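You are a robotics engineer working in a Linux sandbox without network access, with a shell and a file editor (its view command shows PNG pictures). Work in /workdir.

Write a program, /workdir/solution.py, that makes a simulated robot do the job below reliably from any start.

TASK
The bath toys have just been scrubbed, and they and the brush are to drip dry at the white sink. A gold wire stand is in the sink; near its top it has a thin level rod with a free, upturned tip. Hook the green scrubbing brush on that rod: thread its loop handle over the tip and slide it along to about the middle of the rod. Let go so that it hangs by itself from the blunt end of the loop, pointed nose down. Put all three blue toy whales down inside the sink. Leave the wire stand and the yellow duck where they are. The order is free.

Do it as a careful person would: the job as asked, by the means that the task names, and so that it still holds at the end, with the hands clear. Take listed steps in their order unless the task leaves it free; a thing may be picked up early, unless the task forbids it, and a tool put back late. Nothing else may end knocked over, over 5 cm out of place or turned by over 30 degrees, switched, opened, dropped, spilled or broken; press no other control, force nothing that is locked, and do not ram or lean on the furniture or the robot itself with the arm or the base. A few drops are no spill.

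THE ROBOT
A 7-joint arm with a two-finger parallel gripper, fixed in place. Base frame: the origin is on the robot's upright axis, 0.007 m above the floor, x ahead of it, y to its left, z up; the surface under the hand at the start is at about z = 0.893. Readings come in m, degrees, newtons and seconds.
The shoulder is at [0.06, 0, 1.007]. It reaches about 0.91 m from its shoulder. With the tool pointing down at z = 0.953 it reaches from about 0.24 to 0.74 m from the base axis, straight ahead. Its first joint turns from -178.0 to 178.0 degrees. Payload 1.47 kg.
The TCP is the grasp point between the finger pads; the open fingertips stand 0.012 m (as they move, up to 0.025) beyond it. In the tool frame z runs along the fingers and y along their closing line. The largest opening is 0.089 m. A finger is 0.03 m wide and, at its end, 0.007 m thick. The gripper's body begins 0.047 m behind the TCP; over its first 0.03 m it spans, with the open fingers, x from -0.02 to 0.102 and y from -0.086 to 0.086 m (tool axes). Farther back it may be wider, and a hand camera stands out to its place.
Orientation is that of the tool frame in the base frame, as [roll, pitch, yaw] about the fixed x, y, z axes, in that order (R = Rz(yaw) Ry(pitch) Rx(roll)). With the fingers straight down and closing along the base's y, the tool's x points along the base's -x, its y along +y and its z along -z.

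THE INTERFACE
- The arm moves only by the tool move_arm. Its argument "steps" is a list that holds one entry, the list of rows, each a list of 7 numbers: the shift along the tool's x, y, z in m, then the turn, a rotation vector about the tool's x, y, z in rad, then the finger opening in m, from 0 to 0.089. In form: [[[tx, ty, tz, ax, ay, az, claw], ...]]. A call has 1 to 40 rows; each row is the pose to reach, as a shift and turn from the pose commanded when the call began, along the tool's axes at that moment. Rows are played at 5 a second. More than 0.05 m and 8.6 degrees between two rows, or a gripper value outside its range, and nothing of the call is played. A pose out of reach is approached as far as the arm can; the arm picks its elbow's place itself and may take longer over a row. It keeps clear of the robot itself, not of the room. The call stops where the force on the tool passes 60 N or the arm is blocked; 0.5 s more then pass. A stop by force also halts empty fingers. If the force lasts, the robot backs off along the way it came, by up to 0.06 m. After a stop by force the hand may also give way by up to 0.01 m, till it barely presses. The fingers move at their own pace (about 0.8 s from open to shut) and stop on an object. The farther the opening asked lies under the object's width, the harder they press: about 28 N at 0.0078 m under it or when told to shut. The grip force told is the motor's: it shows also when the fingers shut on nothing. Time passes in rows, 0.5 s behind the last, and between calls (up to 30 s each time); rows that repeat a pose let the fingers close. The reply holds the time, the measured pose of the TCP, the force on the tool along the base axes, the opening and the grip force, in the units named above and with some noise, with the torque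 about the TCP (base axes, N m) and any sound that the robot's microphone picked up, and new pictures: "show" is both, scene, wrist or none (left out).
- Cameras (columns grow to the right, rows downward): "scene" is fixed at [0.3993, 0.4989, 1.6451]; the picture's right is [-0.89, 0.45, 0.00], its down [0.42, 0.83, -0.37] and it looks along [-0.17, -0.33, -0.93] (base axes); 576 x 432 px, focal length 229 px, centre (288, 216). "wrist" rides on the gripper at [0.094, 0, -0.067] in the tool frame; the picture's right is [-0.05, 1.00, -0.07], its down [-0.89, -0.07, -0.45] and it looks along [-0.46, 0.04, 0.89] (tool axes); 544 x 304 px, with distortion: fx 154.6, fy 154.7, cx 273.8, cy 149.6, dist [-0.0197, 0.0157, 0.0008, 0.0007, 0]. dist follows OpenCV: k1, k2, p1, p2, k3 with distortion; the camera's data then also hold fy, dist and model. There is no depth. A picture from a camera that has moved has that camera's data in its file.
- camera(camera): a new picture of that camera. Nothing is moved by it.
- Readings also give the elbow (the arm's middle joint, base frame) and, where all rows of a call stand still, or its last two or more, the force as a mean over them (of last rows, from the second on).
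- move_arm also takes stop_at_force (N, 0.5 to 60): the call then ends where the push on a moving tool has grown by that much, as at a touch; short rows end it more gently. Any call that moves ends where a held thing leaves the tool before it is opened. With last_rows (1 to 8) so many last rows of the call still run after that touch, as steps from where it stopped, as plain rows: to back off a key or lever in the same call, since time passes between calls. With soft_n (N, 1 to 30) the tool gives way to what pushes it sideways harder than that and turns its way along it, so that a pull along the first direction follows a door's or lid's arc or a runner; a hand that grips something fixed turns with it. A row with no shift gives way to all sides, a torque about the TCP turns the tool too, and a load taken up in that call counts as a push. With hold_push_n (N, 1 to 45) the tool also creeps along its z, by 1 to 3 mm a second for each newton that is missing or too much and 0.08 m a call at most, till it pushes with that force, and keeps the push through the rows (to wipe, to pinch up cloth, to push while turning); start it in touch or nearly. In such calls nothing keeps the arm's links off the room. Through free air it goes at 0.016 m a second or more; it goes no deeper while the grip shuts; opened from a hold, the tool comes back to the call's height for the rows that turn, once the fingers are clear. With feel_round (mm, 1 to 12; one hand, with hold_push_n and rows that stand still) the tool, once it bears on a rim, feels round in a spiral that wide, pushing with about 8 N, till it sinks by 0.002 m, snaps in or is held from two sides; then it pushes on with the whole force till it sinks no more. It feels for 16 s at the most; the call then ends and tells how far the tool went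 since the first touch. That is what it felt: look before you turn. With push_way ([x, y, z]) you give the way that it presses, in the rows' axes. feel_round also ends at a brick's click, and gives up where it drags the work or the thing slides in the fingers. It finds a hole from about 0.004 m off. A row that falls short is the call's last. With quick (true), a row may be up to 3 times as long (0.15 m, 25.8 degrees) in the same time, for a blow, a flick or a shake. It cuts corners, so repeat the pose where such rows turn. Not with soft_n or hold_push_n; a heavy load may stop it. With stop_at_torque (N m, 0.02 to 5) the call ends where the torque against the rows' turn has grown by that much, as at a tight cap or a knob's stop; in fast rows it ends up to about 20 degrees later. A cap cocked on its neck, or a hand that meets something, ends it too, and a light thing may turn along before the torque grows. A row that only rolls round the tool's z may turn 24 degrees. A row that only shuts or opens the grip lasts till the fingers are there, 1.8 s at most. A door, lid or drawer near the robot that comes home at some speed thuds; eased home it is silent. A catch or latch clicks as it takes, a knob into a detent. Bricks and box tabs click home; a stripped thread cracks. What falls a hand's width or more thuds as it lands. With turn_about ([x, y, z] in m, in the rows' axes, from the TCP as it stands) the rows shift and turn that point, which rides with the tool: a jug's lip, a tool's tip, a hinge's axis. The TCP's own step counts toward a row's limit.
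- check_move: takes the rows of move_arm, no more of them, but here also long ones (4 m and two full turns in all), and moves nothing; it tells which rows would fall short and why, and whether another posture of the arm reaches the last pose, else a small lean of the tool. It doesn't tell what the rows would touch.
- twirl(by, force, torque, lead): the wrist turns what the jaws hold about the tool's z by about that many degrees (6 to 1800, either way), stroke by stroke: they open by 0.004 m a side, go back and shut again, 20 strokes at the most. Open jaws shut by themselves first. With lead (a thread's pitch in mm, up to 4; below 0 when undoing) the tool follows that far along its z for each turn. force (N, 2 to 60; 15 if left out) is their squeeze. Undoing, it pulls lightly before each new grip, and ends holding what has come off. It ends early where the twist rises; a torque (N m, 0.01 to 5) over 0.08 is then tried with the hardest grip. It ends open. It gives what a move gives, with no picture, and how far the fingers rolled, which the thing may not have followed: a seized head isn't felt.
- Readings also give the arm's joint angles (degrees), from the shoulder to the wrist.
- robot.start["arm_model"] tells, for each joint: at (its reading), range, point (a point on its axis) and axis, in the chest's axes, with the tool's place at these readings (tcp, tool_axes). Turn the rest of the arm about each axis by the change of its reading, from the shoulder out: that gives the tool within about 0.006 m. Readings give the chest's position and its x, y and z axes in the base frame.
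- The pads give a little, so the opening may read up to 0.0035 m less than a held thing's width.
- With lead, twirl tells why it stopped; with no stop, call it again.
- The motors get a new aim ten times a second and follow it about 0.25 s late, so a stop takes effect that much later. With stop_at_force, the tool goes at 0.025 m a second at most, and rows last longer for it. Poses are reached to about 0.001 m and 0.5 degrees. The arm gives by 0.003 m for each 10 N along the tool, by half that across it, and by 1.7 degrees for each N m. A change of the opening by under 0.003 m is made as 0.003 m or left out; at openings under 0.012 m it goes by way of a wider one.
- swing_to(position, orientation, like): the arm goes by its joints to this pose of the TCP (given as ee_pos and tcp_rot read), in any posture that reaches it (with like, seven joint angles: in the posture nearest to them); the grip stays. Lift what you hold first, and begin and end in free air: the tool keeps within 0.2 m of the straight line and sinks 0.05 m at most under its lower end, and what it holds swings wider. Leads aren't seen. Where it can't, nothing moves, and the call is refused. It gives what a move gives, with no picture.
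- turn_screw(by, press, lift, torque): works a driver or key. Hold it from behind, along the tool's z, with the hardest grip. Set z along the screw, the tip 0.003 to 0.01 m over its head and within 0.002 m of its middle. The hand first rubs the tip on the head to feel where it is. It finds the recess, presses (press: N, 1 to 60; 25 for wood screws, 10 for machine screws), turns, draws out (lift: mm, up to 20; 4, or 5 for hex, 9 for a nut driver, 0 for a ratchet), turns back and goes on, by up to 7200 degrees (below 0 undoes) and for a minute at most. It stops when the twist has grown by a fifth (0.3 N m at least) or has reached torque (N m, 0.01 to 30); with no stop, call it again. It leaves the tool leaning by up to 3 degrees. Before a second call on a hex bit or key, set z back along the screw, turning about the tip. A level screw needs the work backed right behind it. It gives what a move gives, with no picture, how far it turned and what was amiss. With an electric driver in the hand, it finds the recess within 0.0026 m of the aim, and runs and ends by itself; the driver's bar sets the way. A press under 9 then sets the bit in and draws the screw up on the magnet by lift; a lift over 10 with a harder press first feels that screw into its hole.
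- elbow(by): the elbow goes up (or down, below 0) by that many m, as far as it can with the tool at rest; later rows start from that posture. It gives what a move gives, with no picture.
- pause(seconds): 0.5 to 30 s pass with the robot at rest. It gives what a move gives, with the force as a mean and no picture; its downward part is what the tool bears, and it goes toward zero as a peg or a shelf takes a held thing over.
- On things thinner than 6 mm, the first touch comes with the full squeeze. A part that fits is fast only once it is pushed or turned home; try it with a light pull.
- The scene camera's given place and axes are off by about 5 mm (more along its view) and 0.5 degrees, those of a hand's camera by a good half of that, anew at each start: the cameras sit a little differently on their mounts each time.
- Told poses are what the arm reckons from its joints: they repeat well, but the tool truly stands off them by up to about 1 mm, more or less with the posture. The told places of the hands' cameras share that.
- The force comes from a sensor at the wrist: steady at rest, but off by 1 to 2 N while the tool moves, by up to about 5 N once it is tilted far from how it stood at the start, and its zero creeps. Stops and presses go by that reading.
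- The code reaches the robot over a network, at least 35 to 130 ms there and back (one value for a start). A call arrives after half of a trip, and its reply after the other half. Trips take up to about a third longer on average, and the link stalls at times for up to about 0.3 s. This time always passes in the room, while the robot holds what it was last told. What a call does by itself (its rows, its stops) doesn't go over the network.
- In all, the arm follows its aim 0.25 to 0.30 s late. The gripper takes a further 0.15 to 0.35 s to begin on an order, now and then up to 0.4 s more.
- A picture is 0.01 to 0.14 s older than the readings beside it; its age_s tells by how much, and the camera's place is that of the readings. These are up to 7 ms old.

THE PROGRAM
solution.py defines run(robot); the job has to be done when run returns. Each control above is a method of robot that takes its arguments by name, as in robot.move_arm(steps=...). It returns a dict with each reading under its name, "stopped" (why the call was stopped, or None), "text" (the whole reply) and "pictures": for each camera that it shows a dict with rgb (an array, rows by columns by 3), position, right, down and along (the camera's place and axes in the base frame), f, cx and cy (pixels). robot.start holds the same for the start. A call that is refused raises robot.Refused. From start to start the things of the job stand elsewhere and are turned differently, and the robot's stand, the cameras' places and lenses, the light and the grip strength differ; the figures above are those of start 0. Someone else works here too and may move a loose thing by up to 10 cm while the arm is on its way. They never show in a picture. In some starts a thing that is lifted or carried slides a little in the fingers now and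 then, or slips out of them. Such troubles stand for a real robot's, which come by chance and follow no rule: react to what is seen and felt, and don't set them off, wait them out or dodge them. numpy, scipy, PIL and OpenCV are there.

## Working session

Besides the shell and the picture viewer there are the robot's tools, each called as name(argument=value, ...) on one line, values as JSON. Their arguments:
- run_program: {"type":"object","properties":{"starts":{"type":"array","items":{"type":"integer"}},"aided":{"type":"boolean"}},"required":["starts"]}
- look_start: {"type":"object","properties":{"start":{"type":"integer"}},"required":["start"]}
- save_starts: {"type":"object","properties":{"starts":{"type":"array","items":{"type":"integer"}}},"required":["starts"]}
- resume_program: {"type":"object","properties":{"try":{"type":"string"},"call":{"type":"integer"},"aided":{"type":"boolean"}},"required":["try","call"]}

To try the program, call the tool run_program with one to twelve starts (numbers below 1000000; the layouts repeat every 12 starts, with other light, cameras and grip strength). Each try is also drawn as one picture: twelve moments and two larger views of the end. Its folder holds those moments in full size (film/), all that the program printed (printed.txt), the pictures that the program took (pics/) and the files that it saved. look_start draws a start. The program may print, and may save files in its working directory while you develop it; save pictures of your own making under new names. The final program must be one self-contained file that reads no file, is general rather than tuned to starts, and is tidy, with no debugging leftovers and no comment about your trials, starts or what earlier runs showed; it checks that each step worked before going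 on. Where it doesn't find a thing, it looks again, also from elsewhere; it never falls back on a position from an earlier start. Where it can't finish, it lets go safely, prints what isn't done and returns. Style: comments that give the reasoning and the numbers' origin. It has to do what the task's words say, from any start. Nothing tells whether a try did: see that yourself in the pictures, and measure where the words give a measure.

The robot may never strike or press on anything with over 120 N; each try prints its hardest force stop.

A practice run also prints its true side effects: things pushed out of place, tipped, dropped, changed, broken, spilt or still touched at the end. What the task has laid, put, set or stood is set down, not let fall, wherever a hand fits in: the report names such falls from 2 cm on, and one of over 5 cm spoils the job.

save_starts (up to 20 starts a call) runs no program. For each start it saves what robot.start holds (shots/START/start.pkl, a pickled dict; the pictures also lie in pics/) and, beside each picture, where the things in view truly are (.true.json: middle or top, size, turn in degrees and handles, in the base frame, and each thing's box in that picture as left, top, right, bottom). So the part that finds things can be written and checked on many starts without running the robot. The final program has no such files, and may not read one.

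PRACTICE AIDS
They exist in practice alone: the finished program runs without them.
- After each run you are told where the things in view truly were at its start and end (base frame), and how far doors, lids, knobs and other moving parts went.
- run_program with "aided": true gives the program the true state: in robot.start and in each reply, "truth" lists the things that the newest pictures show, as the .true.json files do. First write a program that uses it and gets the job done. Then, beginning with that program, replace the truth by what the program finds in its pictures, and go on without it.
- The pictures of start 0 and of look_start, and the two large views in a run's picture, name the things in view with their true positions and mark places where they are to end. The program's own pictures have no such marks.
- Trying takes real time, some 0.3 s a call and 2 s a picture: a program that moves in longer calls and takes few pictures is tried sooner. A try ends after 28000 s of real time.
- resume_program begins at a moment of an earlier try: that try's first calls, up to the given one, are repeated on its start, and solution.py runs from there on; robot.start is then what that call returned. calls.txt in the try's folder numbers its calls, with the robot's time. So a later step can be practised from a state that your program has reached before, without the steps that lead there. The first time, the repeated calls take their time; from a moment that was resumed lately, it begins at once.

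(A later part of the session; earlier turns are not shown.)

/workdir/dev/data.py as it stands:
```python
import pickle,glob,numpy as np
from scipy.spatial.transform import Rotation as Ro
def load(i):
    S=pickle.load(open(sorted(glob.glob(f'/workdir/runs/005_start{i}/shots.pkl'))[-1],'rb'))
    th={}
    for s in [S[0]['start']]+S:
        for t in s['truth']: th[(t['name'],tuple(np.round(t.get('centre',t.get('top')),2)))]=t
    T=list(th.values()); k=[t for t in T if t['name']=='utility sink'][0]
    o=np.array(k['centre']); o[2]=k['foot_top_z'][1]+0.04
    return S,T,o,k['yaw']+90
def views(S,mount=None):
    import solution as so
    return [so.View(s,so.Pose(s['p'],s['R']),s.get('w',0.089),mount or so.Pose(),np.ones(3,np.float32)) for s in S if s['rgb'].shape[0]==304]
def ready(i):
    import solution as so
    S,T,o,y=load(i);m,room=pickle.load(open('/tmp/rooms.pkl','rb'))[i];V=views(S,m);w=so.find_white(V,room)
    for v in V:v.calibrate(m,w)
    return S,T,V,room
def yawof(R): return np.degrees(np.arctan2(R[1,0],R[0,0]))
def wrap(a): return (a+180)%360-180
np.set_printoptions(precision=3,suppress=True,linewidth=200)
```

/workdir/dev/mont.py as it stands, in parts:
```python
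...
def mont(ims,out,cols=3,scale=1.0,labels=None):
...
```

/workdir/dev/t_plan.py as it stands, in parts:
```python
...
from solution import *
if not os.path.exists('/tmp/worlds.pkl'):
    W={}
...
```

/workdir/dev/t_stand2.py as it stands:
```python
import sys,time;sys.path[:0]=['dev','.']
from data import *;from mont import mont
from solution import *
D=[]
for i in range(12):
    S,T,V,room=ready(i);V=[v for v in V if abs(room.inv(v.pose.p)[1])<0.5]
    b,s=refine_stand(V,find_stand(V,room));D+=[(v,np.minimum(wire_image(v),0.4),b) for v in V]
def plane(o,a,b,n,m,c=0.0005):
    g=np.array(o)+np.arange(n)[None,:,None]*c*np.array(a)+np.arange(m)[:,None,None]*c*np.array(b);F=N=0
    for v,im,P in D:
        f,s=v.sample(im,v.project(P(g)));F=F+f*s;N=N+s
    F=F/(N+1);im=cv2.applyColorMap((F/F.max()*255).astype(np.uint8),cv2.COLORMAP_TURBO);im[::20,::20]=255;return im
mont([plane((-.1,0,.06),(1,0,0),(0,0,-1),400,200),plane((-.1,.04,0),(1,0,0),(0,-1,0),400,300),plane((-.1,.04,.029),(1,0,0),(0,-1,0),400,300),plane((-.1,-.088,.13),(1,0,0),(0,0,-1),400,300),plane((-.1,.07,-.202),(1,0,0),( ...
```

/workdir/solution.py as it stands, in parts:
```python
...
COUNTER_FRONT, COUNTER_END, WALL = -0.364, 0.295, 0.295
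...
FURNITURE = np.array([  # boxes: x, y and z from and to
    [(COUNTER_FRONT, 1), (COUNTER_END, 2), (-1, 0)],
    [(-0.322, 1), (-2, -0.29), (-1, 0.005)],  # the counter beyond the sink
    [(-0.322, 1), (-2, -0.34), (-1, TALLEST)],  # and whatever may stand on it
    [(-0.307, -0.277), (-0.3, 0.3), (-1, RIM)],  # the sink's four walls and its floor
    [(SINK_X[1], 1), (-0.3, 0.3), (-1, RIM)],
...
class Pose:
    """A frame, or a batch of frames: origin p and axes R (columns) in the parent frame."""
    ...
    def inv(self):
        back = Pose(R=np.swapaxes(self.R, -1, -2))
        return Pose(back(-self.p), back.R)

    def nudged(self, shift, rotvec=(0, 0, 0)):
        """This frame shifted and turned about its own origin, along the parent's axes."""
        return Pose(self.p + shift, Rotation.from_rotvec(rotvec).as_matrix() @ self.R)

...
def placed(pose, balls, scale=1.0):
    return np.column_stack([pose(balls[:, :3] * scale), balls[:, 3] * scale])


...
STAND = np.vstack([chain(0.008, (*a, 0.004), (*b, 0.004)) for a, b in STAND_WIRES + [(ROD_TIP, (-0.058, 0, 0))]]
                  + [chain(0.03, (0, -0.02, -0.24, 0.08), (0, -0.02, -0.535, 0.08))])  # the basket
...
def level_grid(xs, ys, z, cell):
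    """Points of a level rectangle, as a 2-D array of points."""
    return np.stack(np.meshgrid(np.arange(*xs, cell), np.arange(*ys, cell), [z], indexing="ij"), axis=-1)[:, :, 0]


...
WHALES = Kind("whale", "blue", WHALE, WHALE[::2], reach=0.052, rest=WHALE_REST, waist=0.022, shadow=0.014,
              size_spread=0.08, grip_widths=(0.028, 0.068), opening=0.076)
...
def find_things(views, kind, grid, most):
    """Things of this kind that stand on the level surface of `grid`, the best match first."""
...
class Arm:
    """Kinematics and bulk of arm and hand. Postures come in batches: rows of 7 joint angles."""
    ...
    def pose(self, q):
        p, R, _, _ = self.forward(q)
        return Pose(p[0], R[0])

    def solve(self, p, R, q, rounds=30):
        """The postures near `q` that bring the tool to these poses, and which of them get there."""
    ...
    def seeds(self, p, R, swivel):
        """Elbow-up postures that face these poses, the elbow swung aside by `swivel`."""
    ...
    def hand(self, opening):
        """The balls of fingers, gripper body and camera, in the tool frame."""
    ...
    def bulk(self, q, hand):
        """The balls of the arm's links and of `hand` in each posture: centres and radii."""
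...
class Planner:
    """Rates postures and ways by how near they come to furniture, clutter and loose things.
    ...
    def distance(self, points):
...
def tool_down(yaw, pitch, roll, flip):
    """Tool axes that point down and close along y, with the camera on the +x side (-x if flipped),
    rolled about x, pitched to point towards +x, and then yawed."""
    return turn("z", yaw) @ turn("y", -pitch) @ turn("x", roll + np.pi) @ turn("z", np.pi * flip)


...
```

```bash
cd /workdir; cat > dev/t_sink.py <<'P'
import sys,time,os;sys.path[:0]=['dev','.']
from data import *;from mont import mont
from solution import *
W=pickle.load(open('/tmp/worlds.pkl','rb'));rng=np.random.default_rng(0);ims=[]
D=lambda q:np.degrees(q).round().astype(int)
i=int(sys.argv[1]);s,cam,room,st,F,C=W[i];arm=Arm(s,cam);print(room.inv(st.p),yawof((room.inv@st).R))
P=Planner(arm,room,C,[placed(st,STAND)],rng);hand=arm.hand(0.06);big=hand[hand[:,3]>0.012]
def ev(x):
    T=Pose(room(np.c_[x[:,:2],np.full(len(x),-0.318)]),tool_down(x[:,2],0,0,0)).nudged(0,np.c_[x[:,3:5],0*x[:,0]])
    q,ok=arm.solve(T.p,T.R,arm.seeds(T.p,T.R,x[:,5]));c,r=arm.bulk(q,big);g=P.distance(c)-r
    return np.where(ok,g.min(1),-1),q,g,T,c,r
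for X,Y in((-.22,-.1),(-.22,0),(-.1,-.1),(-.22,.2),(0.03,.15)):
    sg=np.array([.03,.03,2,.3,.3,.8]);x=rng.normal([X,Y,0,0,0,0],sg,(1500,6))
    for k in range(9):
        v,q,g,T,c,r=ev(x);o=np.argsort(-v)[:25];b=o[0];x=np.vstack([x[o],np.repeat(x[o],20,0)+rng.normal(0,sg*0.4*0.72**k,(500,6))])
    print(X,Y,'gap %.3f'%v[b],room.inv(T.p[b]),room.R.T@T.R[b,:,2],D(q[b]),(g[b]*1000).astype(int)[:21])
    im=np.zeros((450,450,3),np.uint8);px=lambda p:(int((0.55-p[1])*500),int((0.25-p[0])*500))
    for B in FURNITURE[[0,1,3,4,5,6]]:cv2.rectangle(im,px(B[:,0]),px(B[:,1]),(90,90,90),-1)
    for p in placed(room.inv@st,STAND):cv2.circle(im,px(p),int(p[3]*500),(0,200,255),1)
    for p,a in zip(room.inv(c[b]),r):cv2.circle(im,px(p),int(a*500),(0,255,0) if p[2]-a>-0.04 else (0,0,255),1)
    ims.append(im)
mont(ims,'v/m.png',3,1)
P
python3 dev/t_sink.py 10; python3 - <<'P'
import pickle,json,glob,numpy as np
from scipy.spatial.transform import Rotation as Ro
for n in (10,22,34):
    for f in glob.glob(f'/workdir/shots/{n}/**/*.true.json',recursive=True):
        j=json.load(open(f));j=j if isinstance(j,list) else j['things']
        print(n,[(t['name'],t.get('centre',t.get('top')),t['yaw']) for t in j if t['name'] in('utility sink','roll stand arm')])
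P
```

```text
[-0.124  0.134  0.186] -6.710169480293782
-0.22 -0.1 gap -0.014 [-0.241 -0.109 -0.318] [-0.36  -0.397 -0.845] [-58  82  -2  54 -44  46  17] [ 57 101  52  69  99 138 102  66  60  34   9 -14   3 -11 -14   1  12 -13 -13  15  41]
-0.22 0 gap 0.056 [-0.357 -0.02  -0.318] [ 0.676  0.376 -0.633] [-114   84   36   73    7   56   95] [ 57 253 242 262 286 336 323 302 276 256 238 223 253 250 234 218 185 152 149 136 120]
-0.1 -0.1 gap -0.015 [-0.217 -0.114 -0.318] [-0.273 -0.412 -0.869] [-57  83  -4  53 -39  41 -41] [ 57  97  47  65  96 135  99  64  57  32   7 -15   0 -14 -15   0  13 -15 -13  15  39]
-0.22 0.2 gap 0.047 [-0.347  0.168 -0.318] [ 0.749  0.019 -0.663] [-71  54  -9 128 108  56   7] [213 220 204 227 255 242 210 181 151 134 123 119  95  90  94  98 125 131 174 148 123]
0.03 0.15 gap -0.024 [ 0.066  0.186 -0.318] [ 0.512  0.143 -0.847] [-42  79  13  67  41  18  46] [ 57 112  78  68  60  91  66  43  30  10   2 -21 -24 -14 -15 -23 -12 -23 -23 -18  -8]
10 [('roll stand arm', [0.467, -0.403, 1.08], -103.0), ('utility sink', [0.579, -0.549, 0.426], -96.0)]
10 [('roll stand arm', [0.467, -0.403, 1.08], -103.0), ('utility sink', [0.579, -0.549, 0.426], -96.0)]
22 [('roll stand arm', [0.467, -0.403, 1.08], -103.0), ('utility sink', [0.579, -0.549, 0.426], -96.0)]
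22 [('roll stand arm', [0.467, -0.403, 1.08], -103.0), ('utility sink', [0.579, -0.549, 0.426], -96.0)]
34 [('roll stand arm', [0.467, -0.403, 1.08], -103.0), ('utility sink', [0.579, -0.549, 0.426], -96.0)]
34 [('roll stand arm', [0.467, -0.403, 1.08], -103.0), ('utility sink', [0.579, -0.549, 0.426], -96.0)]
```

View /workdir/v/m.png

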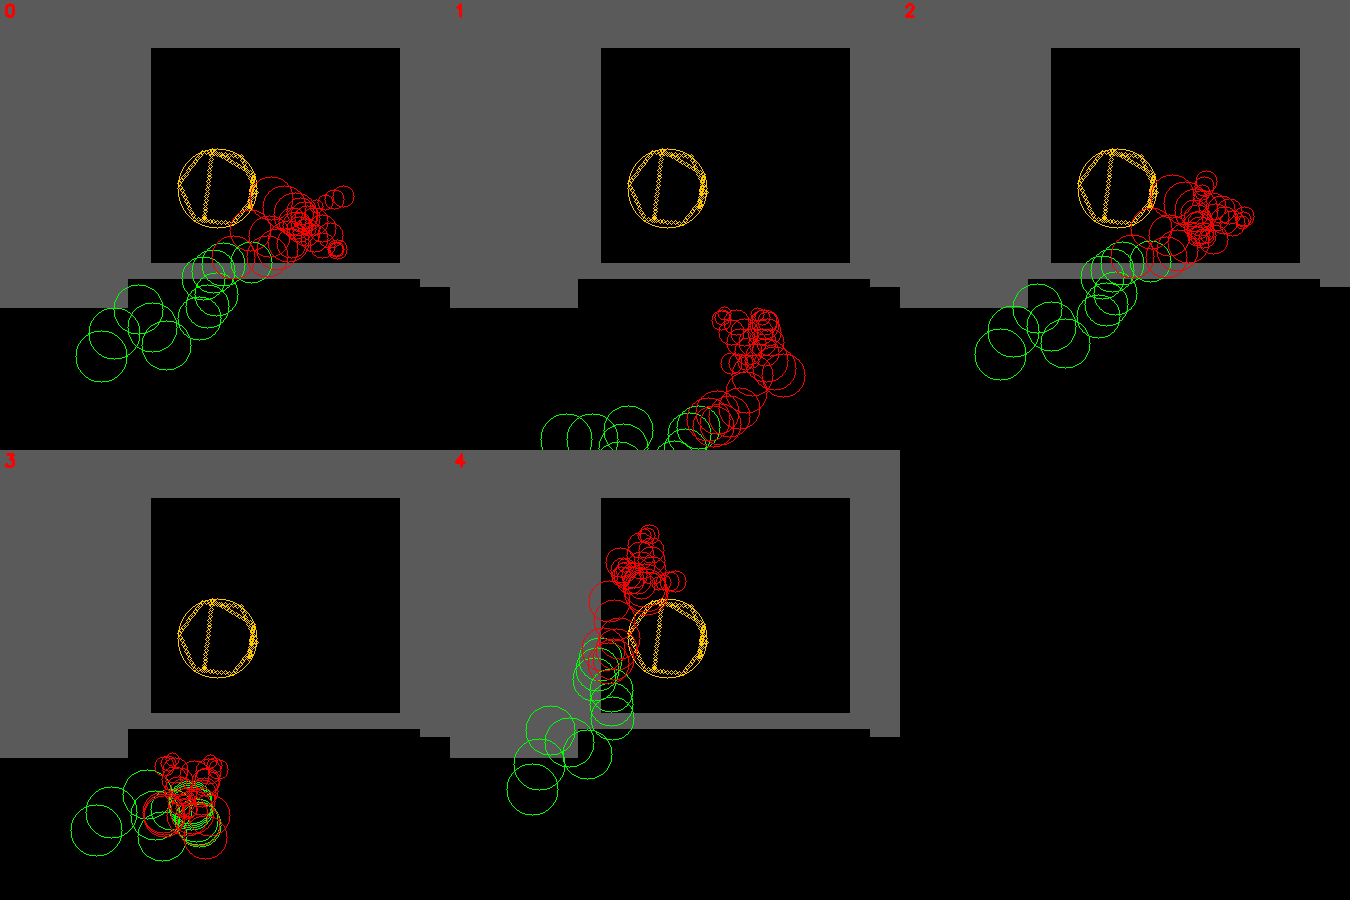

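```bash
cd /workdir
python3 - <<'P'
import sys,time;sys.path[:0]=['dev','.']
from data import *
from solution import *
S,T,V,room=ready(6);VC=[v for v in V if room.inv(v.pose.p)[1]>0.2]
g=level_grid((COUNTER_FRONT-0.02,WALL-0.015),(COUNTER_END,1.5),0,0.004)
for f in find_things(VC,WHALES,room(g),30):print(room.inv(f.pose.p),round(f.match,2),round(f.scale,2))
P
cat > dev/t_stand3.py <<'P'
exec(open('dev/t_stand2.py').read().split('mont([plane')[0])
mont([plane((0,.08,-.18),(0,-1,0),(0,0,-1),200,380,.001)]+[plane((-.1,.08,z),(1,0,0),(0,-1,0),200,200,.001) for z in(-.28,-.37,-.45,-.52)],'v/m.png',5,1.6)
P
python3 dev/t_stand3.py
```

```text
[-0.119  0.642  0.018] 0.88 1.01
[-0.083  0.528  0.019] 0.87 1.08
[0.02  1.264 0.021] 0.64 1.06
[0.069 1.472 0.02 ] 0.63 1.04
[-0.079  0.449  0.019] 0.63 1.1
[0.065 0.606 0.021] 0.6 1.21
[0.111 0.463 0.02 ] 0.58 1.18
[0.045 0.469 0.019] 0.57 1.14
[0.112 0.602 0.02 ] 0.57 1.16
[-0.389  0.318  0.02 ] 0.21 1.02
[-0.373  0.373  0.02 ] 0.15 1.02
[0.217 0.817 0.019] 0.1 0.97
```

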